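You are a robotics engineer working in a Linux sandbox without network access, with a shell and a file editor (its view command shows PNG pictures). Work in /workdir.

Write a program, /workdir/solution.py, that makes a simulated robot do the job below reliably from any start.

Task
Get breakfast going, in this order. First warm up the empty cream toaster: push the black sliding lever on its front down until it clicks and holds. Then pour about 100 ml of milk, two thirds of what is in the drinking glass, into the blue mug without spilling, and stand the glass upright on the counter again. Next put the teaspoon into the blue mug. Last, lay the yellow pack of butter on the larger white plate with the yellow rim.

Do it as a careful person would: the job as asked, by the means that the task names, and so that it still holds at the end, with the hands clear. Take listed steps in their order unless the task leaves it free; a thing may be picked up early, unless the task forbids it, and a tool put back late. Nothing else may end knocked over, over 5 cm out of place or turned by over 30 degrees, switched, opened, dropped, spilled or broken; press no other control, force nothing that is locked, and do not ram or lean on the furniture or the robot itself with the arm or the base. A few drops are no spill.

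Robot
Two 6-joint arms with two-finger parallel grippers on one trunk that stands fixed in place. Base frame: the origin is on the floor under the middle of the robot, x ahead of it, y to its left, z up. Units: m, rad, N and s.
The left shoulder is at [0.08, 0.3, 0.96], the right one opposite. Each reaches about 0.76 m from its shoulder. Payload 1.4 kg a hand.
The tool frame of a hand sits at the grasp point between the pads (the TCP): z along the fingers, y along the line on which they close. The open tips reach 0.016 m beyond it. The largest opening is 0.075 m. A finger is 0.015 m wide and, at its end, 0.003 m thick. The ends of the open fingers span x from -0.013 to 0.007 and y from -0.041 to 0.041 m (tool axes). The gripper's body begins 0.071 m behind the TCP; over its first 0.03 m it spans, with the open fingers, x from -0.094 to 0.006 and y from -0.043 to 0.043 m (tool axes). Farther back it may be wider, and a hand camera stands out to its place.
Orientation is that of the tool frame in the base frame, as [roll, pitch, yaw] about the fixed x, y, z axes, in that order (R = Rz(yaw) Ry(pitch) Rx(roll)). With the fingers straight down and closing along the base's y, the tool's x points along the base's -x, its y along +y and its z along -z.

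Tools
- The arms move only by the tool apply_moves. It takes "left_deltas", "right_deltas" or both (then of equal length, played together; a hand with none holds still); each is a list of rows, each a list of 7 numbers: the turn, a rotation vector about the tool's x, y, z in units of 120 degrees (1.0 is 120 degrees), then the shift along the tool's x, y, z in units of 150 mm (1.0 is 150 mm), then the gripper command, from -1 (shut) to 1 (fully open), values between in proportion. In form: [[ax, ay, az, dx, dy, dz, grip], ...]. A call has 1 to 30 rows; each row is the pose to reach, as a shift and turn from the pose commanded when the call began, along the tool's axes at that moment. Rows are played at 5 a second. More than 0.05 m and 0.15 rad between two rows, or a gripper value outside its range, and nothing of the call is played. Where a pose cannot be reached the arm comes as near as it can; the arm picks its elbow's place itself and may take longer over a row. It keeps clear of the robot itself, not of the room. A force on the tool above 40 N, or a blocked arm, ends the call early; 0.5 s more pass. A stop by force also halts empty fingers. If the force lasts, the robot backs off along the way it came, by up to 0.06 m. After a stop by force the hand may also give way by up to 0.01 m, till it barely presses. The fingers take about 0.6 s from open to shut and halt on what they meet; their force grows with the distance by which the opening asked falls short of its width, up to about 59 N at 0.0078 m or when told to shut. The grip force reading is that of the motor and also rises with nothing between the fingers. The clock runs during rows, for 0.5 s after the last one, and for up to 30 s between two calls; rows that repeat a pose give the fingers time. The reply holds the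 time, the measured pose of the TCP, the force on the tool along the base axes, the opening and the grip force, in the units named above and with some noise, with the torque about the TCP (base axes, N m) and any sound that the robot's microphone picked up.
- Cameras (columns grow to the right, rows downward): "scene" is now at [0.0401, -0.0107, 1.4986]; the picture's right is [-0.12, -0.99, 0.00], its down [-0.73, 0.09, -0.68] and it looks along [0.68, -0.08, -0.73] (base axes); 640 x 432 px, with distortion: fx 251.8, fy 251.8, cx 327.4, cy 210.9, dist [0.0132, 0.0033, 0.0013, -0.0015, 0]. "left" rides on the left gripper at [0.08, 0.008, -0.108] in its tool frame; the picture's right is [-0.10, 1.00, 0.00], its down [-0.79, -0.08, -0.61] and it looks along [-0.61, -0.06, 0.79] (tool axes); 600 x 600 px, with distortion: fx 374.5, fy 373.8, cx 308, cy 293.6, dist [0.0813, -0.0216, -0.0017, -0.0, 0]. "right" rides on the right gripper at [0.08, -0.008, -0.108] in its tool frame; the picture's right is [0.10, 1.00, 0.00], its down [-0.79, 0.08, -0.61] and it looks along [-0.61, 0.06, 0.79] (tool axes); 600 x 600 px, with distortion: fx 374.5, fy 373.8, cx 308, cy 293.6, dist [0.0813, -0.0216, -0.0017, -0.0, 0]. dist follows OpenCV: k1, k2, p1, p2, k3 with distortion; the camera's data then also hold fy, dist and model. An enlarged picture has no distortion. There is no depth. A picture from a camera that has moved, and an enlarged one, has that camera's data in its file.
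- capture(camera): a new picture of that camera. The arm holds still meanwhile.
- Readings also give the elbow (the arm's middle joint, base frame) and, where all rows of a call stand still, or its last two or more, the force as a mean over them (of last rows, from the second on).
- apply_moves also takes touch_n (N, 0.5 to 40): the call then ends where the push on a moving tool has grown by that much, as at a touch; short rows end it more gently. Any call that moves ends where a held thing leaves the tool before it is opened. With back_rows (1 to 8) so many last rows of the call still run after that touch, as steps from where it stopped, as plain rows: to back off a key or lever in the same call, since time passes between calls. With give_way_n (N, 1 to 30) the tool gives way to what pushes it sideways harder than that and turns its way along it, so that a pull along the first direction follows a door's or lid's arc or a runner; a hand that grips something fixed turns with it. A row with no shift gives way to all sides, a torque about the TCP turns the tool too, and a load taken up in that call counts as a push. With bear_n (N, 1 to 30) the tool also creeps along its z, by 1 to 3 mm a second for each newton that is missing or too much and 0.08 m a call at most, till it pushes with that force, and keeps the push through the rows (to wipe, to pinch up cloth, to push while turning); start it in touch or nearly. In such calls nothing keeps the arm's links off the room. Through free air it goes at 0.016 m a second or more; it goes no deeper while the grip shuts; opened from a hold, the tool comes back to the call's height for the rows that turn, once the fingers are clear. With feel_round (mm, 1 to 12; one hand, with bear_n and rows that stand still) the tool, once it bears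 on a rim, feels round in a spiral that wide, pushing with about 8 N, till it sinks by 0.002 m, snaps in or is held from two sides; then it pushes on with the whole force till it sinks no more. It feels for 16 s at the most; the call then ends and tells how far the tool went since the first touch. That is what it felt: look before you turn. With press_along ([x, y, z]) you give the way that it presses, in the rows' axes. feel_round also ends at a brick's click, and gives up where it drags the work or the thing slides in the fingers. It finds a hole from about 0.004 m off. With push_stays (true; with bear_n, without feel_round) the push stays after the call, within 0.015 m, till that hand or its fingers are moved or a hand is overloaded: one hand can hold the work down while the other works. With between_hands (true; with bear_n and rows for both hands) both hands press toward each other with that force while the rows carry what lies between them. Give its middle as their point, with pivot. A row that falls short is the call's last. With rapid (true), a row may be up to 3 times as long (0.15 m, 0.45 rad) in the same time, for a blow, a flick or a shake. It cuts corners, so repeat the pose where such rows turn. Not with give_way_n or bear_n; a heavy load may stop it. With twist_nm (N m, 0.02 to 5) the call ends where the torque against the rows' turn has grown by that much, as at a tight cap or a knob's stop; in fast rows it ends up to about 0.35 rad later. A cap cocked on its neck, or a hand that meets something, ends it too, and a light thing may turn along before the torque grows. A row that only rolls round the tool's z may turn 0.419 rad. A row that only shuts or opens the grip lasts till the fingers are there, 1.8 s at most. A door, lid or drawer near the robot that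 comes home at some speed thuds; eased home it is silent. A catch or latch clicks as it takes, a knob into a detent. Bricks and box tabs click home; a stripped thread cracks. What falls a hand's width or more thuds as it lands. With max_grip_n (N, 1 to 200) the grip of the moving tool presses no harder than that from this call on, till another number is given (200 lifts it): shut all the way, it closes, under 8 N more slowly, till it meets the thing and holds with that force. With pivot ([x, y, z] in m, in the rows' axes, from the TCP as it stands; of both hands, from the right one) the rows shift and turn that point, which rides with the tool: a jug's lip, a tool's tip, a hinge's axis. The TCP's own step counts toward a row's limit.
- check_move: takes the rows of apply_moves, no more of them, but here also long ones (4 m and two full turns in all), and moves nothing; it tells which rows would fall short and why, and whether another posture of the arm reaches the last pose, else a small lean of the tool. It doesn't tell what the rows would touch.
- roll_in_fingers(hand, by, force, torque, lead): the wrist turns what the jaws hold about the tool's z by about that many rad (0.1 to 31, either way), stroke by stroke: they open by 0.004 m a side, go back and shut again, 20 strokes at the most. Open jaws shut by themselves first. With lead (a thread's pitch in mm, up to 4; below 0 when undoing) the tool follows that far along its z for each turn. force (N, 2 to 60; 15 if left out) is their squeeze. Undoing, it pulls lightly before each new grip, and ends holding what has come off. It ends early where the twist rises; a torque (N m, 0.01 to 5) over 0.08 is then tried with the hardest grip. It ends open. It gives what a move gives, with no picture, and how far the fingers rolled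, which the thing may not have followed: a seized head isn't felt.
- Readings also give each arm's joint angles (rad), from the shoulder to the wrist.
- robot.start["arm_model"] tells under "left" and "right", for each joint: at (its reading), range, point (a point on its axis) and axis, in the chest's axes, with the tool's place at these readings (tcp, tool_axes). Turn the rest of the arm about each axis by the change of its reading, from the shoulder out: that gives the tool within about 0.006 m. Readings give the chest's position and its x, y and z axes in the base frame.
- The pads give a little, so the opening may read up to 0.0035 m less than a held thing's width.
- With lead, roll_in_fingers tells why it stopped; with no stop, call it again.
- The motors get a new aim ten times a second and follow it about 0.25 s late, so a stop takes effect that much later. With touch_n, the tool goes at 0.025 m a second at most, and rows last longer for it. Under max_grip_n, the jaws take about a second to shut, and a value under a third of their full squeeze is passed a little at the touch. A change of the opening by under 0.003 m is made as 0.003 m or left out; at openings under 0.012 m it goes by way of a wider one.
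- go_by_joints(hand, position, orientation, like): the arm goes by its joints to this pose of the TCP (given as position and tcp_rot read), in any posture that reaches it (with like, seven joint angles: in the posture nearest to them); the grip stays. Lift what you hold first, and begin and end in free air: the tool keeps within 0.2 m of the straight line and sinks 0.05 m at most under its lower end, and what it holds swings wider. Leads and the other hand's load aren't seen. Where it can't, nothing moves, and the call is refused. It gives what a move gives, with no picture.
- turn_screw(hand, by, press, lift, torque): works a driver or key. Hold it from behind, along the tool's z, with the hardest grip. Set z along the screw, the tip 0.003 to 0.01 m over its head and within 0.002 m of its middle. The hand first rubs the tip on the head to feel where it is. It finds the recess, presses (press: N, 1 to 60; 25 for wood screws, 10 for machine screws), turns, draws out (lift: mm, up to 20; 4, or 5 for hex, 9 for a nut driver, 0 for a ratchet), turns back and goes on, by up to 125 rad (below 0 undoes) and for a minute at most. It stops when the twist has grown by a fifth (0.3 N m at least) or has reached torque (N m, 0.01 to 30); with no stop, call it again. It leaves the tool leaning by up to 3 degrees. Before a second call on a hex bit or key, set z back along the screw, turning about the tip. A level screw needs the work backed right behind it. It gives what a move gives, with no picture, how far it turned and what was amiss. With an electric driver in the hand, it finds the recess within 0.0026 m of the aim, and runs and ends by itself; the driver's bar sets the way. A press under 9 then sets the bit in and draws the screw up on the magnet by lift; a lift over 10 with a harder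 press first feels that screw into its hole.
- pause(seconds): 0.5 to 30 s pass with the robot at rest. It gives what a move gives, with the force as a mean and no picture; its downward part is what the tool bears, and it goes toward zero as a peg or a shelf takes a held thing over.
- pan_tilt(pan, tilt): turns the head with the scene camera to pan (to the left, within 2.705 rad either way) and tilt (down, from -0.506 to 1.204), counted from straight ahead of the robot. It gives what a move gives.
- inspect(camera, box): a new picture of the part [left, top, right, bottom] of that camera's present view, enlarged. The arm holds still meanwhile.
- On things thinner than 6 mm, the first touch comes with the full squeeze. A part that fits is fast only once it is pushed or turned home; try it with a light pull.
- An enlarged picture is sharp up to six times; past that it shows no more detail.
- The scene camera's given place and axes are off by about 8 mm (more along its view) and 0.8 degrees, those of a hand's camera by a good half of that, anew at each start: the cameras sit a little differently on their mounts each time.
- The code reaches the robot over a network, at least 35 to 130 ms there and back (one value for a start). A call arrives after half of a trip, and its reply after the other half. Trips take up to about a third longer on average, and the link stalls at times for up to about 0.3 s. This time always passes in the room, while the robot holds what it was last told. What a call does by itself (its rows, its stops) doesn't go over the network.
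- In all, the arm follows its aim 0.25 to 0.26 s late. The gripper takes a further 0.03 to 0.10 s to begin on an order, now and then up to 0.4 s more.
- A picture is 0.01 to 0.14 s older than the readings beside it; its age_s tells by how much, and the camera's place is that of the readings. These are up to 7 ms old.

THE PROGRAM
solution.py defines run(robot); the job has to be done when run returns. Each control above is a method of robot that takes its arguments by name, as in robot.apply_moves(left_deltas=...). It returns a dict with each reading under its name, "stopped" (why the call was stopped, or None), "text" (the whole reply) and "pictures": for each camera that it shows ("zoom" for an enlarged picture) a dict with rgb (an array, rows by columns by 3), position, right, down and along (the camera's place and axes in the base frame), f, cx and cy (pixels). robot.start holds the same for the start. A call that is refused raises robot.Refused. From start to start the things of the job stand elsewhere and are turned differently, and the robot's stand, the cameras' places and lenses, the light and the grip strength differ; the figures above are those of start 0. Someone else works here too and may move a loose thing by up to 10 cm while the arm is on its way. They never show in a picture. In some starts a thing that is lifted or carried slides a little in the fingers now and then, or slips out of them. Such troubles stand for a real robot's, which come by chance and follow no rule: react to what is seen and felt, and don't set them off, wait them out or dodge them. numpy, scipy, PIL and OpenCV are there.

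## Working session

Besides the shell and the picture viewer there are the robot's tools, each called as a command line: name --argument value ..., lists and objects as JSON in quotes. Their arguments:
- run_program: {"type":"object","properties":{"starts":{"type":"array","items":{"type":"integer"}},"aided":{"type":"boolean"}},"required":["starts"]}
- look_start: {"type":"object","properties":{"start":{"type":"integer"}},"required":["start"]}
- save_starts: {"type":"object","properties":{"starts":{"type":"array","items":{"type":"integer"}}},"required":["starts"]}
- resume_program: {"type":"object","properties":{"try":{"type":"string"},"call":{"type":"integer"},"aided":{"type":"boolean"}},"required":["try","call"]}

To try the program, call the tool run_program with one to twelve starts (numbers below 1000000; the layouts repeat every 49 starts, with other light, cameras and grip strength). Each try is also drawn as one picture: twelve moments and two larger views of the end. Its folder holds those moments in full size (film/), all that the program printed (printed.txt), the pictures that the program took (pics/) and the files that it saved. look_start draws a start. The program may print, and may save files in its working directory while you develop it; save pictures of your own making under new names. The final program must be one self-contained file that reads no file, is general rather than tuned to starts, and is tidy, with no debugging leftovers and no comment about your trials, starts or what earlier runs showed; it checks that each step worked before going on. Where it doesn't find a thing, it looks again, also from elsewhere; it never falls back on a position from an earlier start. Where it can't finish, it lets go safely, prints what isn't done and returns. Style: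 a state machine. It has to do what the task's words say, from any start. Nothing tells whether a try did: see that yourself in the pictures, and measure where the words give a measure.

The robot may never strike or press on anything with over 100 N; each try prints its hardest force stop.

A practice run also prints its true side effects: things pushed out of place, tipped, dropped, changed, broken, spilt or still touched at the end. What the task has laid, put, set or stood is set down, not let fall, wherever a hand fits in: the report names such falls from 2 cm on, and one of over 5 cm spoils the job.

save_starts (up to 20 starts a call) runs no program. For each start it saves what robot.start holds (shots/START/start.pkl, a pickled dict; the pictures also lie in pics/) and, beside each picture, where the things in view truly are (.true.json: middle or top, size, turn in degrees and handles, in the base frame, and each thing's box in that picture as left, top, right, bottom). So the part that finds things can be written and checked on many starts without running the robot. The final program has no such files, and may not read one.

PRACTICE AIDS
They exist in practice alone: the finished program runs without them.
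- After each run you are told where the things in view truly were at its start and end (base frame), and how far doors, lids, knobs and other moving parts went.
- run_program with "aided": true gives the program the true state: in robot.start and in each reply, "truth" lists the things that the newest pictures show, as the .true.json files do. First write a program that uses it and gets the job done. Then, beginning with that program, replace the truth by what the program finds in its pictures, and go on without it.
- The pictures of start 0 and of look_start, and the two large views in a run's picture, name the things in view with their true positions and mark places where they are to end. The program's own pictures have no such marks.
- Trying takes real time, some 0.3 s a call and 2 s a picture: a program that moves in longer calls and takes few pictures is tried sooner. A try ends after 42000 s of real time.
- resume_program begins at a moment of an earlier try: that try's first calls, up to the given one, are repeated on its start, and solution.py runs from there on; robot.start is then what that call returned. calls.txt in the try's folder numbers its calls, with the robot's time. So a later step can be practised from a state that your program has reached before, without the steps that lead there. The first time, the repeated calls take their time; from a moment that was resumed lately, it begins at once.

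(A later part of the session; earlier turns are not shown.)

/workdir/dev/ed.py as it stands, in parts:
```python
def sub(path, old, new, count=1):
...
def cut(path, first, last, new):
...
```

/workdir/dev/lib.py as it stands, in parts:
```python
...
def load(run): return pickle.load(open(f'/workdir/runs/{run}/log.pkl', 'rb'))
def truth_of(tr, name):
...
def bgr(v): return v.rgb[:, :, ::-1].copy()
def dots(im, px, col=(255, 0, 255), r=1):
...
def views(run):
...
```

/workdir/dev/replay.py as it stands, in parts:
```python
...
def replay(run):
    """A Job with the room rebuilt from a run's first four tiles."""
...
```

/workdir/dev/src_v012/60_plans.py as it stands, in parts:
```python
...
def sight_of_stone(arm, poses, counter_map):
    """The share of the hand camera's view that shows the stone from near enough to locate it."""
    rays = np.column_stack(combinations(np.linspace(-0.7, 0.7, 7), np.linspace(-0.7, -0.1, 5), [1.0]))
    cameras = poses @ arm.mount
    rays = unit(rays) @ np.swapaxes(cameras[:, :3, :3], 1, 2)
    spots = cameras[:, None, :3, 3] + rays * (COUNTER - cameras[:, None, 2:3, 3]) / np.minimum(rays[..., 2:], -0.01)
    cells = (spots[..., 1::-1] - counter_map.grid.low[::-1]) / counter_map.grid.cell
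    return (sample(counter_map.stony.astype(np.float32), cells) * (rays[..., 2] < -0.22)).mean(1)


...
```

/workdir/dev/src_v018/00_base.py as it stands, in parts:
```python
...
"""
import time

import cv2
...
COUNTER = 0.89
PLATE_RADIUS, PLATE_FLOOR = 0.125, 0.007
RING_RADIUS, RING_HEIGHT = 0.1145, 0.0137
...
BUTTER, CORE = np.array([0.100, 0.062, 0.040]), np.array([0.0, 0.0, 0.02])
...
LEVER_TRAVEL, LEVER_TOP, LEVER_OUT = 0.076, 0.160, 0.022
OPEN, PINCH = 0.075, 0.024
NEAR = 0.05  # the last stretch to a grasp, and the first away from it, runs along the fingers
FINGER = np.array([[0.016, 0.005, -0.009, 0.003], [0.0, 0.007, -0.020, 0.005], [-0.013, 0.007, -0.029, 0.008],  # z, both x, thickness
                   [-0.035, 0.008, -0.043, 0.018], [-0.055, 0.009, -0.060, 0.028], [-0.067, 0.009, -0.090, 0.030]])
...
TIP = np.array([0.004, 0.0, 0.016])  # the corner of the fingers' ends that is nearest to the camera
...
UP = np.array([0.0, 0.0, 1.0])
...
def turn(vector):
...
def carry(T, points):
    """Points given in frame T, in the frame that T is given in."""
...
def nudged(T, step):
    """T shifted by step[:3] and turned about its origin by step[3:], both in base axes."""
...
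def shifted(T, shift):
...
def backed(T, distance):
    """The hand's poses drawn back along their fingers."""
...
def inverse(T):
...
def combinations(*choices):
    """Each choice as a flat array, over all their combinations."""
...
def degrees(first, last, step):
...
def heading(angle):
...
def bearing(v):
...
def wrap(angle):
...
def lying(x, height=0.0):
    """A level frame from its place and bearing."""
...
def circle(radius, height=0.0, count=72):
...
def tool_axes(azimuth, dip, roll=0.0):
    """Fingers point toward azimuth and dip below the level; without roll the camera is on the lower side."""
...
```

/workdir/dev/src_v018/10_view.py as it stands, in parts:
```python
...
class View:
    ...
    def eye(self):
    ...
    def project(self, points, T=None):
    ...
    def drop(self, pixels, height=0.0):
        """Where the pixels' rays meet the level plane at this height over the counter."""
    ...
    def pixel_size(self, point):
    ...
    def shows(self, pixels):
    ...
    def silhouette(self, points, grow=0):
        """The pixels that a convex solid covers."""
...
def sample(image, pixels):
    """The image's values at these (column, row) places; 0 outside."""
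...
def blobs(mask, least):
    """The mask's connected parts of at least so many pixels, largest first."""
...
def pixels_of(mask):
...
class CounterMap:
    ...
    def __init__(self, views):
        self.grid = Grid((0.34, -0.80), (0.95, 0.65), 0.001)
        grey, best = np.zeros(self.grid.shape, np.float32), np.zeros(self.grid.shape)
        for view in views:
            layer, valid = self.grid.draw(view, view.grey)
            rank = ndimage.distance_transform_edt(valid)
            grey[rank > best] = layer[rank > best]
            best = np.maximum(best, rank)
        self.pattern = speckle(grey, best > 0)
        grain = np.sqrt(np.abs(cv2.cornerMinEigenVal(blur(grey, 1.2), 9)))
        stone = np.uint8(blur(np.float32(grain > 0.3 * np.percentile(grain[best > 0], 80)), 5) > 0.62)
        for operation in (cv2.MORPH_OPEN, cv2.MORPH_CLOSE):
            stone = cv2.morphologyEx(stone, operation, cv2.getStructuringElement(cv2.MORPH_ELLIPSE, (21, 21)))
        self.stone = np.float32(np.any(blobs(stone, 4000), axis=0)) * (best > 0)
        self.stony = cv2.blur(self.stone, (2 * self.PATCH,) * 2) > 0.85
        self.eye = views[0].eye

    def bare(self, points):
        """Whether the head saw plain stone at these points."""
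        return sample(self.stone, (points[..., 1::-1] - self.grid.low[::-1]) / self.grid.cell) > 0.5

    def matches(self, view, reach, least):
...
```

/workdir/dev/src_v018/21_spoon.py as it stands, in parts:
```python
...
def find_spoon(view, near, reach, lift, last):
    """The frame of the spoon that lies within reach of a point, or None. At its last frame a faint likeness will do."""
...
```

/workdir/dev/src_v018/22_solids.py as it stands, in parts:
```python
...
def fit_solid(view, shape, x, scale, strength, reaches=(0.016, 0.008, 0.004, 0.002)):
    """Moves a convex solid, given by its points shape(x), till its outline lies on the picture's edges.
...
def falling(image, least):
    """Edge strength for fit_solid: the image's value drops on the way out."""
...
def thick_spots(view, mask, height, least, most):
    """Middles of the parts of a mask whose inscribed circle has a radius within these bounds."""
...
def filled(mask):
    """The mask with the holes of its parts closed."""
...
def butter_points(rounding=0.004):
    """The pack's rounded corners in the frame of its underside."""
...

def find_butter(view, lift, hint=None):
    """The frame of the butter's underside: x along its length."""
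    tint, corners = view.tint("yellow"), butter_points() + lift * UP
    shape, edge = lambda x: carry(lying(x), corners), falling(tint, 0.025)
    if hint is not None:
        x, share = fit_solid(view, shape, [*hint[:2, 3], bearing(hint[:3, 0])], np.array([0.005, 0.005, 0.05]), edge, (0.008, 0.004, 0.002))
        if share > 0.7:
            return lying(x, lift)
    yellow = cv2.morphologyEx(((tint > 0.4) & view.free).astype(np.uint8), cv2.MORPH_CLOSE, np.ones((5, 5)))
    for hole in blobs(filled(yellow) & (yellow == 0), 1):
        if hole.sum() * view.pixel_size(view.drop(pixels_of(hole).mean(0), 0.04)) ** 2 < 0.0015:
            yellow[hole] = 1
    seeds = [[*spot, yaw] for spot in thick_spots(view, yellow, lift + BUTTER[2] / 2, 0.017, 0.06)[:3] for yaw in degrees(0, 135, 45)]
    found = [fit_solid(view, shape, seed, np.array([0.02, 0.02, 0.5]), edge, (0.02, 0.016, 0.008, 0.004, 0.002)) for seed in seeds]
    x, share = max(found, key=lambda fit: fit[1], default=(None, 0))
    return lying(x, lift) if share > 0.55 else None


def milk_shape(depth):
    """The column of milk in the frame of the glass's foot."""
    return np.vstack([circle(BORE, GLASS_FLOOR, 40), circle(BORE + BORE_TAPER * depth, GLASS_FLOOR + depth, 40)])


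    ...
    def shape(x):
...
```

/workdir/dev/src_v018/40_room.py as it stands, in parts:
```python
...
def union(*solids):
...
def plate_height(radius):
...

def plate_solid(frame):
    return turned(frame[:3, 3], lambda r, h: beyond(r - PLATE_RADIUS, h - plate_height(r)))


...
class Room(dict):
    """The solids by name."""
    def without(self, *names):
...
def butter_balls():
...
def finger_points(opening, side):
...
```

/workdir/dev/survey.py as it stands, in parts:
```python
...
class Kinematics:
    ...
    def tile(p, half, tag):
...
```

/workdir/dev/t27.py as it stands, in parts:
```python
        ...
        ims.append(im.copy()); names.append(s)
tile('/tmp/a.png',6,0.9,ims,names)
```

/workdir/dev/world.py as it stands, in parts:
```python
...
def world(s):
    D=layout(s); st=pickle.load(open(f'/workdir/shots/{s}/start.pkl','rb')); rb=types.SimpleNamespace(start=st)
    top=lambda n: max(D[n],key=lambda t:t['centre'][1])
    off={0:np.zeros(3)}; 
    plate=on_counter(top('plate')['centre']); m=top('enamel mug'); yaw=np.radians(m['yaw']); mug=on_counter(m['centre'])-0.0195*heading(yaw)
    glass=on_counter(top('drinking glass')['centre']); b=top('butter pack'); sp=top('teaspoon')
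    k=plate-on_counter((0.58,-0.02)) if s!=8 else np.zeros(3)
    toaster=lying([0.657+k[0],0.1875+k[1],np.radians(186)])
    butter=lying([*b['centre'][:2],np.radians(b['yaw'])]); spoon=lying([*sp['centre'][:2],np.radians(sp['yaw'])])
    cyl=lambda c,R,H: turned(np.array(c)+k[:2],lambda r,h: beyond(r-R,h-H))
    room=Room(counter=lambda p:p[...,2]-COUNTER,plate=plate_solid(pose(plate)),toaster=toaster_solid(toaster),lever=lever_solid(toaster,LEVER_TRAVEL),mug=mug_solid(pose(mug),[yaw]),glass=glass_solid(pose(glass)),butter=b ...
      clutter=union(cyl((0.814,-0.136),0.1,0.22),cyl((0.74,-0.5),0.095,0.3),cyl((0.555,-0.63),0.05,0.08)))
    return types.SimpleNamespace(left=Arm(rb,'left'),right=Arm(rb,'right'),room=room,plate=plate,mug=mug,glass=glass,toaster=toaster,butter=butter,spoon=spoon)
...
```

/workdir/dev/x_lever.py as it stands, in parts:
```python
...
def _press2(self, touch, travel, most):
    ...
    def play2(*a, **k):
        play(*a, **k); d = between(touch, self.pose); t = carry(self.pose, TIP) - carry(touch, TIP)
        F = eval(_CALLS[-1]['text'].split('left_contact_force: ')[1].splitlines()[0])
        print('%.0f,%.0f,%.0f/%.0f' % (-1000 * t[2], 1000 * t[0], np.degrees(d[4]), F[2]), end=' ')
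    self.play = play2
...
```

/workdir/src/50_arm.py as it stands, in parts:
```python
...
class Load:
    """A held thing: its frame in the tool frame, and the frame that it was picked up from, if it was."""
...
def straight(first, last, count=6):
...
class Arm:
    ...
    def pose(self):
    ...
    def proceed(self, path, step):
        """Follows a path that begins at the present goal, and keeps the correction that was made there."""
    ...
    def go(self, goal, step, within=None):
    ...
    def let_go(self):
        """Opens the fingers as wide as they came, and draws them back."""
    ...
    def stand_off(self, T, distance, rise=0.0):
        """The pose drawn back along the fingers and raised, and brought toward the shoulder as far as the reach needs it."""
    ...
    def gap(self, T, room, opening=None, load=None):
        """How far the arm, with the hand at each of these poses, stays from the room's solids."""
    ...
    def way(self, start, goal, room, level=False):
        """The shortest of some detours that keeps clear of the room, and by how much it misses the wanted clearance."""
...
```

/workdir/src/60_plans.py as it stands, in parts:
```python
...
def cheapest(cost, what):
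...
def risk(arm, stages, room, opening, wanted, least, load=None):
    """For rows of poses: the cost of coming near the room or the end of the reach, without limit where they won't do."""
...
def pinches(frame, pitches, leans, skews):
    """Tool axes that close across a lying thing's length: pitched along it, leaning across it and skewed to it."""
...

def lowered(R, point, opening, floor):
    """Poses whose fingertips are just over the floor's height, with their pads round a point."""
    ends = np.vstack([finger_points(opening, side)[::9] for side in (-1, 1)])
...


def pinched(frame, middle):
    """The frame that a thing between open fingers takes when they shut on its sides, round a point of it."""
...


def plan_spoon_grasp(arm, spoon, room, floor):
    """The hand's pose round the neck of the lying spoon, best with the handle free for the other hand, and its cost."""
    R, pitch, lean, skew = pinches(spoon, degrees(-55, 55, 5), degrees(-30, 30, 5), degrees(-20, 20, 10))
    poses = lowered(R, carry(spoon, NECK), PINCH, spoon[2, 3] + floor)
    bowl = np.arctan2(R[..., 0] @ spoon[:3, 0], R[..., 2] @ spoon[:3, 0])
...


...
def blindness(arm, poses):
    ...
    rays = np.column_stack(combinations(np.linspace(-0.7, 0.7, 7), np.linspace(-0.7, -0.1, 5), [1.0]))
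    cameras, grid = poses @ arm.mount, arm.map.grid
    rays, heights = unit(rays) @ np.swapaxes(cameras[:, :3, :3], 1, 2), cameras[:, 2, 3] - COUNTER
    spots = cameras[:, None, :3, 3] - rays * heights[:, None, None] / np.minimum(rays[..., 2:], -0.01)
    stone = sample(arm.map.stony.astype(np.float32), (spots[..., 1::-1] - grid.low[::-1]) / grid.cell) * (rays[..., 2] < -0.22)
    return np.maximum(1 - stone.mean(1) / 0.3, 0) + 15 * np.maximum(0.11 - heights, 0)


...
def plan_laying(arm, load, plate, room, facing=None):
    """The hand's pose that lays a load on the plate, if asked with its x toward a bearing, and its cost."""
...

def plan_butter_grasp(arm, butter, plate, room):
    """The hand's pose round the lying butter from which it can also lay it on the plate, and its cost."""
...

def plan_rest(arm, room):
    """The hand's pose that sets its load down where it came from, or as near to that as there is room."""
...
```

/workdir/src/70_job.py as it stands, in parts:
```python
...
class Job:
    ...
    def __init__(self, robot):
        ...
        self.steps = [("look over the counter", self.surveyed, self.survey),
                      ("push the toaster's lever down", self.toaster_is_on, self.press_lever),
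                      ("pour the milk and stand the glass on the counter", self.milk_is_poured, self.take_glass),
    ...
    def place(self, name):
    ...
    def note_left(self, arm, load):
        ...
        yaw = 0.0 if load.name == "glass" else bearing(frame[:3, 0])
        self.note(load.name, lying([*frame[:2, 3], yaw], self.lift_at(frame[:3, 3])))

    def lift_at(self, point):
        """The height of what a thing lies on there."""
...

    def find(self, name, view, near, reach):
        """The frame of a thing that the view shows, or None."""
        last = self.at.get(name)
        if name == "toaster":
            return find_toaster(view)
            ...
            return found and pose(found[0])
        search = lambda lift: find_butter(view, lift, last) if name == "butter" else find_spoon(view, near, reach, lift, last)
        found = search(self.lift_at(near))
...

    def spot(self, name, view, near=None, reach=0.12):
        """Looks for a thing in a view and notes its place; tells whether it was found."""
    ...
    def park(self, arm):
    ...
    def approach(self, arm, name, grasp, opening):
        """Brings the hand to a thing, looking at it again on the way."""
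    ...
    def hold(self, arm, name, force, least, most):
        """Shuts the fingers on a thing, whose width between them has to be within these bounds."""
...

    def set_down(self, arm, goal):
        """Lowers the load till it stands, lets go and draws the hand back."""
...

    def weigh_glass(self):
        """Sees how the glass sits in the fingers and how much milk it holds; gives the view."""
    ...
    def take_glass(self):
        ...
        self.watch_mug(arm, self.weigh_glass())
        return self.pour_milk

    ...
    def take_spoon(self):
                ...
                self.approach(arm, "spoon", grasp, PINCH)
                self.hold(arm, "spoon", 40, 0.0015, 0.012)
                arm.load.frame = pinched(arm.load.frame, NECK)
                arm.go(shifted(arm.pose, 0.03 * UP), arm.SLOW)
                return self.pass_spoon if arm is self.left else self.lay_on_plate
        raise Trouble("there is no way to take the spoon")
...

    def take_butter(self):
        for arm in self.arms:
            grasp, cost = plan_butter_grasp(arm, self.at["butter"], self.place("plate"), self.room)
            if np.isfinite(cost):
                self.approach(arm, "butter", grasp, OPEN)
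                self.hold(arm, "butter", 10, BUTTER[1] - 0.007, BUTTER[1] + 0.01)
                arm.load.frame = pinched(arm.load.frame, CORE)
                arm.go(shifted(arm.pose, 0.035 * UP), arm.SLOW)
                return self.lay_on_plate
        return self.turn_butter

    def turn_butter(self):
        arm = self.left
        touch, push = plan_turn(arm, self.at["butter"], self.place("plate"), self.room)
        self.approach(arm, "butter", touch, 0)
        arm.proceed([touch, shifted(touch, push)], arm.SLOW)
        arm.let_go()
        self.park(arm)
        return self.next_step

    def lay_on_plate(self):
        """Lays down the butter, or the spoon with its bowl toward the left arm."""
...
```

```bash
cd /workdir; cat > /tmp/e3.py <<'E'
import sys; sys.path.insert(0,'dev')
from ed import *
A='src/50_arm.py'; J='src/70_job.py'; P='src/60_plans.py'; S='src/22_solids.py'; R='src/40_room.py'
cut(S,'def find_butter(view, lift, hint=None):','def milk_shape','''def resting(x, ground):
    """The frame that the butter takes at a place and bearing, where `ground` gives the height under points."""
    along, across = combinations(np.linspace(-0.047, 0.047, 21), np.linspace(-0.028, 0.028, 13))
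    heights = ground(carry(lying(x), np.column_stack([along, across, 0 * along])))
    height, rise, lean = optimize.linprog([1, 0, 0], -np.column_stack([1 + 0 * along, along, across]), -heights, bounds=(None, None)).x
    return lying(x, height) @ pose(R=turn([lean, -rise, 0]))


def find_butter(view, ground, hint=None):
    """The frame of the butter's underside: x along its length."""
    tint = view.tint("yellow")

    def fit(x, scale, coarse):
        for reaches in (coarse, (0.004, 0.002)):
            corners = carry(inverse(lying(x)) @ resting(x, ground), butter_points())
            x, share = fit_solid(view, lambda x: carry(lying(x), corners), x, np.array(scale), falling(tint, 0.025), reaches)
        return x, share

    if hint is not None:
        x, share = fit([*hint[:2, 3], bearing(hint[:3, 0])], (0.005, 0.005, 0.05), (0.008,))
        if share > 0.7:
            return resting(x, ground)
    yellow = cv2.morphologyEx(((tint > 0.4) & view.free).astype(np.uint8), cv2.MORPH_CLOSE, np.ones((5, 5)))
    for hole in blobs(filled(yellow) & (yellow == 0), 1):
        if hole.sum() * view.pixel_size(view.drop(pixels_of(hole).mean(0), 0.04)) ** 2 < 0.0015:
            yellow[hole] = 1
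    seeds = [[*spot, yaw] for spot in thick_spots(view, yellow, 0.025, 0.017, 0.06)[:3] for yaw in degrees(0, 135, 45)]
    x, share = max((fit(seed, (0.02, 0.02, 0.5), (0.02, 0.016, 0.008)) for seed in seeds), key=lambda found: found[1], default=(None, 0))
    return resting(x, ground) if share > 0.55 else None


''')
cut(J,'    def lift_at(self, point):','    def find(self','''    def ground(self, points):
        """The height of the counter or the plate under these points."""
        radius = np.linalg.norm((points - self.place("plate"))[..., :2], axis=-1) if "plate" in self.at else np.ones(points.shape[:-1])
        return plate_height(radius) * (radius < PLATE_RADIUS)

''')
cut(J,'        search = lambda lift: find_butter','    def spot(self','''        if name == "butter":
            return find_butter(view, self.ground, last)
        found = find_spoon(view, near, reach, self.ground(near), last)
        if found is not None and abs(self.ground(found[:3, 3]) - self.ground(near)) > 0.003:
            found = find_spoon(view, near, reach, self.ground(found[:3, 3]), last)
        return found

''')
sub(J,'self.lift_at(frame[:3, 3])','self.ground(frame[:3, 3])')
cut(P,'def lowered(','def pinched','''def lowered(R, point, opening, height):
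    """Poses with their pads round a point, pushed along the fingers till the height of the lowest fingertip is nil."""
    ends = np.vstack([finger_points(opening, side)[::9] for side in (-1, 1)])
    poses = pose(point - R @ (-0.002, 0, 0.008), R)
    for _ in range(2):
        poses[:, :3, 3] += R[..., 2] * (height(carry(poses, ends)).min(1) / np.maximum(-R[:, 2, 2], 0.1))[:, None]
    return poses


''')
sub(P,'degrees(-55, 55, 5), degrees(-30, 30, 5), degrees(-20, 20, 10))','degrees(-55, 55, 5), degrees(-15, 15, 5), degrees(-20, 20, 10))')
sub(P,'PINCH, spoon[2, 3] + floor)','PINCH, lambda p: p[..., 2] - spoon[2, 3] - floor)')
cut(P,'def plan_butter_grasp(','def plan_rest','''def plan_butter_grasp(arm, butter, plate, room, bite):
    """The hand's pose that has both fingertips so far down the butter's sides and can also lay it on the plate, and its cost."""
    R, pitch, lean, _ = pinches(butter, degrees(-55, 55, 5), degrees(-20, 20, 4), degrees(-12, 12, 6))
    ground = union(room["counter"], room["plate"])
    poses = lowered(R, carry(butter, CORE), OPEN, lambda p: ground(p) - 0.006)
    tips = [carry(inverse(butter) @ poses, finger_points(OPEN, side)[::9])[..., 2].min(1) for side in (-1, 1)]
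    corners = carry(inverse(poses) @ butter, np.column_stack(combinations(np.linspace(-0.05, 0.05, 21), [-0.031, 0.031], np.linspace(0, 0.04, 9))))
    near = (corners[..., 2] < 0.018) & (corners[..., 0] < 0.01) & (corners[..., 0] > 0.66 * corners[..., 2] - 0.023)
    low, high = np.where(near, corners[..., 1], 1).min(1), np.where(near, corners[..., 1], -1).max(1)
    poses[:, :3, 3] += R[..., 1] * ((low + high) / 2)[:, None]
    play, deep = (OPEN - high + low) / 2, BUTTER[2] - np.maximum(*tips) > bite
    cost = np.where(deep & (play > 0.002) & (play < 0.01), 0.3 * pitch ** 2 + 200 * (0.0065 - play) + 10 * lean ** 2, np.inf)
    room = room.without("butter")
    lenient = Room(room, counter=lambda p: room["counter"](p) + 0.015).without("spoon")
    able = np.flatnonzero(np.isfinite(cost))
    cost[able] += risk(arm, [poses[able], backed(poses[able], NEAR), shifted(poses[able], 0.03 * UP)], lenient, OPEN, 0.018, 0.003)
    best = (None, np.inf)
    for k in np.argsort(cost)[:150]:
        if cost[k] < best[1]:
            total = cost[k] + plan_laying(arm, Load("butter", pinched(inverse(poses[k]) @ butter, CORE), butter), plate, room)[1]
            best = min(best, (poses[k], total), key=lambda option: option[1])
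    return best


def plan_turn(arm, butter, plate, room, bite):
    """For butter that lies badly: the poses through which the shut hand pushes at one of its corners to turn it into a better lie."""
    middle, room, options = butter[:3, 3], room.without("butter"), []
    outward = heading(bearing(middle - arm.kinematics.base))
    swings, dips = combinations(degrees(-60, 60, 10), degrees(25, 55, 10))
    R, fingers = tool_axes(bearing(outward) + swings, dips), np.vstack([finger_points(0, side) for side in (-1, 1)])
    lenient = Room(room, counter=lambda p: room["counter"](p) + 0.01).without("spoon")
    for x, y, end, angle in zip(*combinations([-1, 1], [-1, 1], [False, True], [0.4, 0.65])):
        spot, inward = ((0.05 * x, 0.017 * y, 0.014), -x * butter[:3, 0]) if end else ((0.035 * x, 0.031 * y, 0.014), -y * butter[:3, 1])
        spin = np.cross(carry(butter, spot) - middle, inward)[2] / 0.031 ** 2
        after = nudged(butter, np.concatenate([inward, spin * UP]) * angle / abs(spin))
        clear = min(gap(T, butter_balls(), room.without("counter", "spoon")) for T in straight(butter, after)[2:])
        if inward @ outward < -0.6 or clear < 0.003:
            continue
        touch = pose(carry(butter, spot) - R @ TIP, R)
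        points = carry(touch, fingers)
        ahead = np.where(points[..., 2] < middle[2] + BUTTER[2], (points - carry(butter, spot)) @ inward, 0).max(1)
        touch = shifted(touch, -np.outer(ahead, inward))
        stages = [shifted(touch, -0.007 * inward), touch, shifted(touch, carry(after, spot) - carry(butter, spot))]
        cost = risk(arm, [backed(stages[0], NEAR), *stages, backed(stages[2], NEAR)], lenient, 0, 0.02, 0.004) + 60 * ahead + 0.2 * np.abs(swings)
        if np.isfinite(cost).any():
            lie = min(plan_butter_grasp(arm, after, plate, room, bite)[1], 4) + 2 * abs(after[:3, 1] @ outward)
            options.append((cost.min() + lie + max(1 - clear / 0.012, 0), [T[cost.argmin()] for T in stages]))
    return options[cheapest(np.array([cost for cost, _ in options]), "take the butter")][1]


''')
cut(J,'    def take_butter(self):','    def lay_on_plate','''    def take_butter(self):
        for arm in self.arms:
            grasp, cost = plan_butter_grasp(arm, self.at["butter"], self.place("plate"), self.room, BITE if self.tries < 4 else BITE / 3)
            if np.isfinite(cost):
                self.approach(arm, "butter", grasp, OPEN)
                self.hold(arm, "butter", 10, BUTTER[1] - 0.007, BUTTER[1] + 0.01)
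                arm.load.frame = pinched(arm.load.frame, CORE)
                arm.go(shifted(arm.pose, 0.035 * UP), arm.SLOW)
                return self.lay_on_plate
        return self.turn_butter

    def turn_butter(self):
        arm, planned = self.left, self.at["butter"]
        path = plan_turn(arm, planned, self.place("plate"), self.room, BITE)
        self.approach(arm, "butter", path[0], 0)
        arm.proceed(self.at["butter"] @ inverse(planned) @ np.array(path), arm.SLOW)
        arm.let_go()
        self.park(arm)
        return self.next_step

''')
sub(J,'self.hold(arm, "spoon", 40, 0.0015, 0.012)','self.hold(arm, "spoon", 40, 0.0033, 0.012)')
sub('src/00_base.py','''OPEN, PINCH = 0.075, 0.024
''','''OPEN, PINCH = 0.075, 0.024
BITE = 0.021  # how far down the butter's sides both fingertips should reach
''')
E
python3 /tmp/e3.py; python3 dev/build.py dev/x_rec.py; python3 dev/undefined.py
cat > /tmp/t67.py <<'E'
import sys; sys.path.insert(0,'/workdir/dev')
from world import *
from multiprocessing import Pool
def tell(a,butter,w,room):
    B,c=plan_butter_grasp(a,butter,w.plate,room,BITE)
    d=butter[:3,3]-a.kinematics.base; rel=np.degrees(wrap(2*(bearing(butter[:3,0])-bearing(d)))/2)
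    o='r %.3f rel %.0f'%(np.hypot(*d[:2]),rel)
    if B is None: return None,o+' NONE'
    L=inverse(butter)@B
    return B,o+' lean %.0f pitch %.0f cost %.1f'%(np.degrees(np.arcsin(L[2,1])),np.degrees(np.arcsin(L[0,2])),c)
def one(s):
    w=world(s); a=w.left; room=w.room.without('spoon'); t0=time.time()
    B,o=tell(a,w.butter,w,room)
    if B is None:
        try:
            p=plan_turn(a,w.butter,w.plate,room,BITE)
            G=a.stand_off(p[0],0.11); spare=a.way(pose((0.24, 0.52, 1.0), tool_axes(0.9, 1.3)),G,room)[1]
            o+=' TURN tip %s az %.0f dip %.0f push %s way %.3f'%(np.int32(1000*(carry(p[1],TIP)-w.butter[:3,3])),np.degrees(bearing(p[0][:3,2])),np.degrees(np.arcsin(-p[0][2,2])),np.int32(1000*(p[2]-p[1])[:2,3]),spare)
        except Trouble as e: o+=str(e)
    return '%d %s %.1fs'%(s,o,time.time()-t0)
with Pool(2) as p:
    for o in p.imap(one,eval(sys.argv[1])): print(o)
E
python3 /tmp/t67.py "range(40)"
```

```text
2063 lines
undefined []
unused []
attrs? {'items'}
1999 lines, longest 157
0 r 0.471 rel 18 lean 0 pitch 45 cost 0.2 0.2s
1 r 0.447 rel 26 lean 0 pitch 45 cost 0.2 0.2s
2 r 0.490 rel -56 lean 0 pitch 45 cost 0.2 0.2s
3 r 0.468 rel 25 lean 0 pitch 45 cost 0.2 0.2s
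4 r 0.478 rel 7 lean 0 pitch -50 cost 0.2 0.2s
5 r 0.433 rel -6 lean 0 pitch -45 cost 0.2 0.2s
6 r 0.515 rel -77 lean 8 pitch 45 cost 0.9 0.3s
7 r 0.501 rel 38 lean 0 pitch -50 cost 0.5 0.3s
8 r 0.493 rel -65 lean 0 pitch 45 cost 0.2 0.2s
9 r 0.468 rel 70 lean 0 pitch 50 cost 0.2 0.2s
10 r 0.528 rel 14 lean 0 pitch 50 cost 0.5 0.3s
11 r 0.514 rel 76 lean -8 pitch -50 cost 0.9 0.3s
12 r 0.487 rel -10 lean 0 pitch -45 cost 0.2 0.2s
13 r 0.466 rel 43 lean 0 pitch 40 cost 0.2 0.2s
14 r 0.545 rel 85 NONE TURN tip [-11 -57  14] az 21 dip 45 push [-32  54] way 0.054 1.6s
15 r 0.518 rel -90 NONE TURN tip [ 16 -55  14] az 9 dip 45 push [27 56] way 0.029 1.9s
16 r 0.561 rel -34 lean 0 pitch -45 cost 0.3 0.1s
17 r 0.484 rel -21 lean 0 pitch 40 cost 0.2 0.2s
18 r 0.520 rel -48 lean 0 pitch 40 cost 0.2 0.1s
19 r 0.569 rel -25 lean 0 pitch -45 cost 0.3 0.1s
20 r 0.501 rel -7 lean 0 pitch 45 cost 0.2 0.2s
21 r 0.441 rel -26 lean 0 pitch 45 cost 0.2 0.2s
22 r 0.452 rel -45 lean 0 pitch 45 cost 0.2 0.2s
23 r 0.519 rel 68 lean -4 pitch -50 cost 0.6 0.2s
24 r 0.586 rel 83 NONE TURN tip [-18 -55  14] az 5 dip 45 push [-24  58] way 0.056 0.9s
25 r 0.604 rel -2 lean -4 pitch -40 cost 0.5 0.1s
26 r 0.434 rel -11 lean 0 pitch 45 cost 0.2 0.2s
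27 r 0.461 rel -29 lean 0 pitch 40 cost 0.2 0.2s
28 r 0.469 rel 88 lean -8 pitch -30 cost 1.0 0.6s
29 r 0.500 rel -38 lean 0 pitch 40 cost 0.2 0.2s
30 r 0.513 rel 62 lean 0 pitch -50 cost 0.2 0.2s
31 r 0.523 rel -79 lean 4 pitch -44 cost 1.1 0.2s
32 r 0.543 rel 83 NONE TURN tip [-17 -55  14] az 6 dip 45 push [-25  57] way 0.054 1.6s
33 r 0.520 rel -82 lean 8 pitch 39 cost 1.2 0.1s
34 r 0.547 rel -27 lean 0 pitch 45 cost 0.3 0.1s
35 r 0.521 rel -81 lean 8 pitch -49 cost 1.2 0.1s
36 r 0.549 rel -35 lean 0 pitch -40 cost 0.2 0.1s
37 r 0.552 rel -49 lean 0 pitch -50 cost 0.2 0.1s
38 r 0.485 rel -16 lean 0 pitch -45 cost 0.2 0.2s
39 r 0.493 rel 21 lean 0 pitch 45 cost 0.2 0.2s
```

```bash
cd /workdir; cat > /tmp/e4.py <<'E'
import sys; sys.path.insert(0,'dev')
from ed import *
A='src/50_arm.py'; J='src/70_job.py'; P='src/60_plans.py'; V='src/10_view.py'; R='src/40_room.py'
sub(V,'''        self.eye = views[0].eye

    def bare(self, points):
        """Whether the head saw plain stone at these points."""
        return sample(self.stone, (points[..., 1::-1] - self.grid.low[::-1]) / self.grid.cell) > 0.5
''','''        self.inland = ndimage.distance_transform_edt(np.maximum.accumulate(self.stone, axis=0)) * self.grid.cell  # distance from the edge
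        self.eye = views[0].eye

    def under(self, layer, points):
        return sample(np.float32(layer), (points[..., 1::-1] - self.grid.low[::-1]) / self.grid.cell)

    def bare(self, points):
        """Whether the head saw plain stone at these points."""
        return self.under(self.stone, points) > 0.5
''')
sub(P,'''    cameras, grid = poses @ arm.mount, arm.map.grid
''','''    cameras = poses @ arm.mount
''')
sub(P,'sample(arm.map.stony.astype(np.float32), (spots[..., 1::-1] - grid.low[::-1]) / grid.cell) *','arm.map.under(arm.map.stony, spots) *')
sub(P,'if inward @ outward < -0.6 or clear < 0.003:','if inward @ outward < -0.6 or clear < 0.003 or arm.map.under(arm.map.inland, after[:3, 3]) < 0.05:')
E
python3 /tmp/e4.py; cat dev/replay.py; cat dev/lib.py
```

```text
import sys; sys.path.insert(0,'/workdir/dev')
from lib import *
import types
def replay(run):
    """A Job with the room rebuilt from a run's first four tiles."""
    L=views(run); s=run.split('start')[-1]
    import os
    p=f'/workdir/shots/{s}/start.pkl'
    if not os.path.exists(p): p=f'/workdir/shots/{int(s)%49}/start.pkl'
    rb=types.SimpleNamespace(start=pickle.load(open(p,'rb')))
    j=Job(rb); tiles=[e['view'] for e in L[:4]]
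    for tile in tiles[1:2] + tiles:
        if (plate := find_plate(tile)) is not None:
            j.head_error = seat_head(tile, plate); break
    for tile in tiles: tile.T = nudged(tile.T, j.head_error)
    j.left.map=j.right.map=CounterMap(tiles)
    nearest = {name: np.abs(np.array(j.STRIP)[:, 1] - y).argmin() for name, y in j.THINGS.items()}
    missing = [name for name, k in nearest.items() if name == "spoon" or not j.spot(name, tiles[k], j.STRIP[k])]
    for name in missing:
        for e in L[4:12]:
            if e['cam']=='zoom' and e['by'] in('scan','glance') and j.spot(name,e['view'],e['view'].drop(np.array(e['view'].free.shape[::-1])/2,0.03)): break
    j.room["clutter"] = j.room.without("clutter").clutter(j.left.map)
    return j,L
import glob, pickle, sys, time
sys.path.insert(0, '/workdir/dev')
from tile import tile
for _f in sorted(glob.glob('/workdir/src/*.py')):
    exec(compile(open(_f).read(), _f, 'exec'))
np.set_printoptions(precision=4, suppress=True, linewidth=200)
def load(run): return pickle.load(open(f'/workdir/runs/{run}/log.pkl', 'rb'))
def truth_of(tr, name):
    c = [t for t in tr or [] if t['name'] == name]
    return max(c, key=lambda t: t['centre'][1]) if c else None
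def read_pose(r, side): return pose(r[side + '_position'], Rotation.from_euler('xyz', r[side + '_tcp_rot']).as_matrix())
def bgr(v): return v.rgb[:, :, ::-1].copy()
def dots(im, px, col=(255, 0, 255), r=1):
    for p in np.reshape(px, (-1, 2)):
        if np.abs(p).max() < 5000: cv2.circle(im, (int(round(p[0] * 8)), int(round(p[1] * 8))), r * 8 if r else 3, col, -1, cv2.LINE_AA, 3)
    return im
def prepared():
    D = pickle.load(open('/tmp/prep.pkl', 'rb'))
    for s, d in D.items():
        for w in d['views']:
            v = View(w['pic']); v.T = w['T']
            if w['cam'] in ('left', 'right'): v.free[420:] = False
            w['view'] = v
    return D
def views(run):
    import os
    if not os.path.isdir('/workdir/runs/'+run): run=os.path.basename(sorted(glob.glob('/workdir/runs/*_start'+run))[-1])
    L=load(run)
    for e in L:
        v=View.__new__(View); v.rgb,v.K,v.T,v.located=e['rgb'],e['K'],e['T'],e['located']
        v.free=np.unpackbits(e['free'])[:v.rgb.shape[0]*v.rgb.shape[1]].reshape(v.rgb.shape[:2])>0
        v.grey=cv2.cvtColor(v.rgb,cv2.COLOR_RGB2GRAY).astype(np.float32); e['view']=v
    return L
```

```bash
cd /workdir; cat > /tmp/t69.py <<'E'
import sys; sys.path.insert(0,'/workdir/dev')
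from replay import *
ims=[];names=[]
for run in ['018_start14','018_start24','018_start15']:
    j,L=replay(run); m=j.left.map
    im=np.dstack([m.stone*120,np.clip(m.inland*1500,0,200),(m.inland>0.05)*200]).astype(np.uint8)[::-1,::-1]
    ims.append(cv2.resize(im,(640,int(640*im.shape[0]/im.shape[1])))); names.append(run)
    j.room.pop('spoon',None)
    p=plan_turn(j.left,j.at['butter'],j.place('plate'),j.room,BITE)
    print(run,j.place('butter'),'tip',np.int32(1000*(carry(p[1],TIP)-j.place('butter'))),'push',np.int32(1000*(p[2]-p[1])[:2,3]))
j,L=replay('018_start14'); n=0
for i,e in enumerate(L):
    t=truth_of(e['truth'],'butter pack')
    if t and t['centre'][2]>0.915 and t['centre'][1]<0.15 and e['by'] in ('glance','scan','approach','seek','take_butter') and e.get('load') is None:
        v=e['view']; px=v.project(np.array(t['centre']))
        if not v.shows(px): continue
        t0=time.time(); f=find_butter(v,j.ground); n+=1
        print(i,e['cam'],e['by'],t['centre'],t['yaw'],None if f is None else (carry(f,CORE),np.degrees(bearing(f[:3,0])).round(),np.degrees(np.arccos(f[2,2])).round()),'%.1fs'%(time.time()-t0))
        im=bgr(v)
        if f is not None: dots(im,v.project(carry(f,butter_points())))
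        if len(ims)<9: ims.append(im); names.append(str(i))
        if n>9: break
ims=[cv2.resize(i,(640,435)) for i in ims]
tile('/tmp/a.png',3,0.9,ims,names)
E
python3 /tmp/t69.py
```

```text
018_start14 [0.5991 0.413  0.89  ] tip [10 57 14] push [ 33 -53]
018_start24 [0.6284 0.356  0.89  ] tip [-19 -54  14] push [-24  58]
018_start15 [0.5774 0.2874 0.89  ] tip [-16  55  14] push [-27 -56]
70 zoom glance [0.595, 0.097, 0.922] 177.0 (array([0.5986, 0.1082, 0.9227]), np.float64(177.0), np.float64(6.0)) 0.2s
71 zoom glance [0.595, 0.097, 0.922] 177.0 (array([0.5986, 0.1081, 0.9227]), np.float64(177.0), np.float64(6.0)) 0.2s
72 zoom scan [0.595, 0.097, 0.922] 177.0 None 0.2s
73 zoom scan [0.595, 0.097, 0.922] 177.0 (array([0.5985, 0.1082, 0.9227]), np.float64(177.0), np.float64(6.0)) 0.2s
74 zoom scan [0.595, 0.097, 0.922] 177.0 None 0.2s
75 zoom scan [0.595, 0.097, 0.922] 177.0 (array([0.5985, 0.1082, 0.9227]), np.float64(177.0), np.float64(6.0)) 0.2s
86 left seek [0.595, 0.097, 0.922] 177.0 None 0.2s
88 left seek [0.595, 0.097, 0.922] 177.0 (array([0.6023, 0.1253, 0.9233]), np.float64(20.0), np.float64(12.0)) 0.4s
91 right approach [0.595, 0.097, 0.922] 177.0 (array([0.5986, 0.1013, 0.9222]), np.float64(-4.0), np.float64(6.0)) 0.2s
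92 right approach [0.595, 0.097, 0.922] 177.0 (array([0.6221, 0.1203, 0.9231]), np.float64(81.0), np.float64(7.0)) 0.4s
```

View /tmp/a.png

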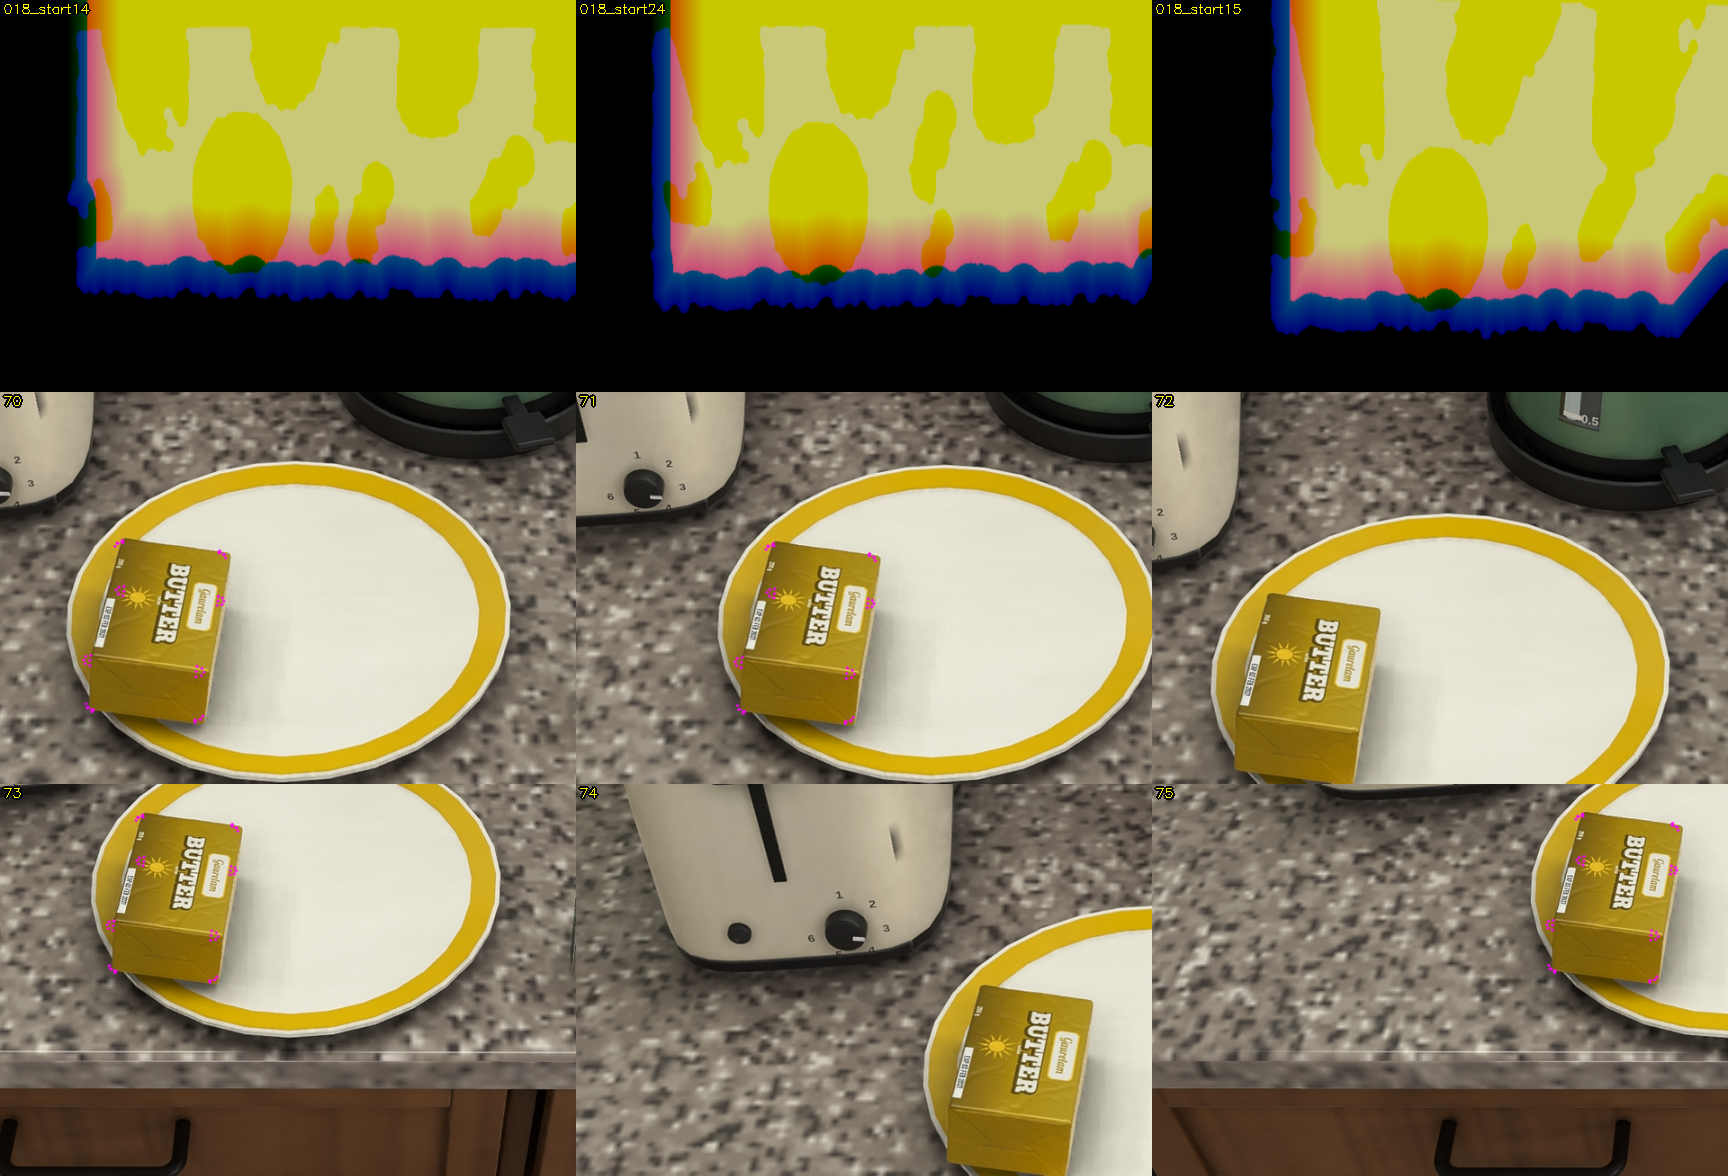

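```bash
cd /workdir; cat > /tmp/e5.py <<'E'
import sys; sys.path.insert(0,'dev')
from ed import *
S='src/22_solids.py'; J='src/70_job.py'
cut(S,'def resting(x, ground):','def milk_shape','''def resting(x, plate):
    """The frame that the butter takes at a place and bearing, on the counter or the plate."""
    along, across = combinations(np.linspace(-0.047, 0.047, 21), np.linspace(-0.028, 0.028, 13))
    heights = ground(carry(lying(x), np.column_stack([along, across, 0 * along])), plate)
    height, rise, lean = optimize.linprog([1, 0, 0], -np.column_stack([1 + 0 * along, along, across]), -heights, bounds=(None, None)).x
    return lying(x, height) @ pose(R=turn([lean, -rise, 0]))


def find_butter(view, plate, hint=None):
    """The frame of the butter's underside: x along its length. No outline is sought where the plate's ring would blend with it."""
    view, tint = copy.copy(view), view.tint("yellow")
    yellow = cv2.morphologyEx(((tint > 0.4) & view.free).astype(np.uint8), cv2.MORPH_CLOSE, np.ones((5, 5)))
    for hole in blobs(filled(yellow) & (yellow == 0), 1):
        if hole.sum() * view.pixel_size(view.drop(pixels_of(hole).mean(0), 0.04)) ** 2 < 0.0015:
            yellow[hole] = 1
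    inner, outer = (view.silhouette(circle(RING_RADIUS + side * 0.01, RING_HEIGHT + side * 0.002) + plate) for side in (-1, 1))
    view.free = view.free & (inner | ~outer)

    def fit(x, scale, coarse):
        for reaches in (coarse, (0.004, 0.002)):
            corners = carry(inverse(lying(x)) @ resting(x, plate), butter_points())
            x, share = fit_solid(view, lambda x: carry(lying(x), corners), x, np.array(scale), falling(tint, 0.025), reaches)
        inside = view.silhouette(carry(lying(x), corners)) & view.free
        return x, share * (yellow[inside].sum() > 0.8 * inside.sum())

    if hint is not None:
        x, share = fit([*hint[:2, 3], bearing(hint[:3, 0])], (0.005, 0.005, 0.05), (0.008,))
        if share > 0.7:
            return resting(x, plate)
    seeds = [[*spot, yaw] for spot in thick_spots(view, yellow, 0.025, 0.017, 0.06)[:3] for yaw in degrees(0, 135, 45)]
    x, share = max((fit(seed, (0.02, 0.02, 0.5), (0.02, 0.016, 0.008)) for seed in seeds), key=lambda found: found[1], default=(None, 0))
    return resting(x, plate) if share > 0.55 else None


''')
cut(J,'    def ground(self, points):','    def find(self','')
cut(J,'''        if name == "butter":
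            return find_butter''','    def spot(self','''        if name == "butter":
            return find_butter(view, plate, last)
        found = find_spoon(view, near, reach, ground(near, plate), last)
        if found is not None and abs(ground(found[:3, 3], plate) - ground(near, plate)) > 0.003:
            found = find_spoon(view, near, reach, ground(found[:3, 3], plate), last)
        return found

''')
sub(J,'''        last = self.at.get(name)
''','''        last, plate = self.at.get(name), self.at.get("plate", np.eye(4))[:3, 3]
''')
sub(J,'self.ground(frame[:3, 3])','ground(frame[:3, 3], self.place("plate"))')
sub('src/40_room.py','''def plate_solid(frame):''','''def ground(points, plate):
    """The height of the counter or the plate under these points."""
    radius = np.linalg.norm((points - plate)[..., :2], axis=-1)
    return plate_height(radius) * (radius < PLATE_RADIUS)


def plate_solid(frame):''')
sub('src/00_base.py','import time\n','import copy\nimport time\n')
sub('src/60_plans.py','''    ground = union(room["counter"], room["plate"])
    poses = lowered(R, carry(butter, CORE), OPEN, lambda p: ground(p) - 0.006)
''','''    poses = lowered(R, carry(butter, CORE), OPEN, lambda p: np.minimum(room["counter"](p), room["plate"](p)) - 0.006)
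''')
E
python3 /tmp/e5.py; python3 dev/build.py dev/x_rec.py; python3 dev/undefined.py
cat > /tmp/t70.py <<'E'
import sys; sys.path.insert(0,'/workdir/dev')
from replay import *
ims=[];names=[]
for run in sys.argv[1:]:
    j,L=replay(run); plate=j.place('plate'); off=None; seen=set(); o=[]
    for i,e in enumerate(L):
        t=truth_of(e['truth'],'butter pack')
        if i<4 or not t or e.get('load') is not None or e['by'] in ('ready','press_lever','toaster_is_on','weigh_glass','pour_milk','pass_spoon','set_down'): continue
        v=e['view']; c=np.array(t['centre'])
        if off is None: off=plate-np.array([*truth_of(L[1]['truth'],'plate')['centre'][:2],COUNTER])
        px=v.project(c+off)
        if not v.shows(px) or (i>75 and e['cam']=='zoom') : continue
        for hint in (None,resting([*(c+off)[:2]+0.003,np.radians(t['yaw']+4)],plate)):
            f=find_butter(v,plate,hint)
            if f is None: r='-'
            else:
                d=1000*(carry(f,CORE)-c-off); a=np.degrees(wrap(2*(bearing(f[:3,0])-np.radians(t['yaw'])))/2); r='%.0f,%.0f,%.0f'%(d[0],d[1],a)
            bad=f is not None and (np.abs(d).max()>7 or abs(a)>5)
            o.append(('%d%s:'%(i,e['cam'][0]) if hint is None else '/')+r+'!'*bad)
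            if (bad or f is None and e['cam']!='zoom' and hint is not None) and len(ims)<12 and i not in seen:
                seen.add(i); im=bgr(v)
                if f is not None: dots(im,v.project(carry(f,butter_points())),r=2)
                ims.append(cv2.resize(im,(500,500))); names.append('%s %d %s %s'%(run[9:],i,e['by'],'' if e['located'] is not False else 'LOST'))
    print(run,' '.join(o).replace(' /','/'),flush=True)
tile('/tmp/a.png',4,0.9,ims,names)
E
python3 /tmp/t70.py 018_start14 018_start24 018_start4 018_start19 018_start56 018_start3 018_start15 018_start55
```

```text
2071 lines
undefined []
unused []
attrs? {'items'}
2007 lines, longest 157Traceback (most recent call last):
  File "/tmp/t70.py", line 19, in <module>
    o.append(('%d%s:'%(i,e['cam'][0]) if hint is None else '/')+r+'!'*bad)
                                                                  ~~~^~~~
TypeError: can't multiply sequence by non-int of type 'numpy.bool'
```

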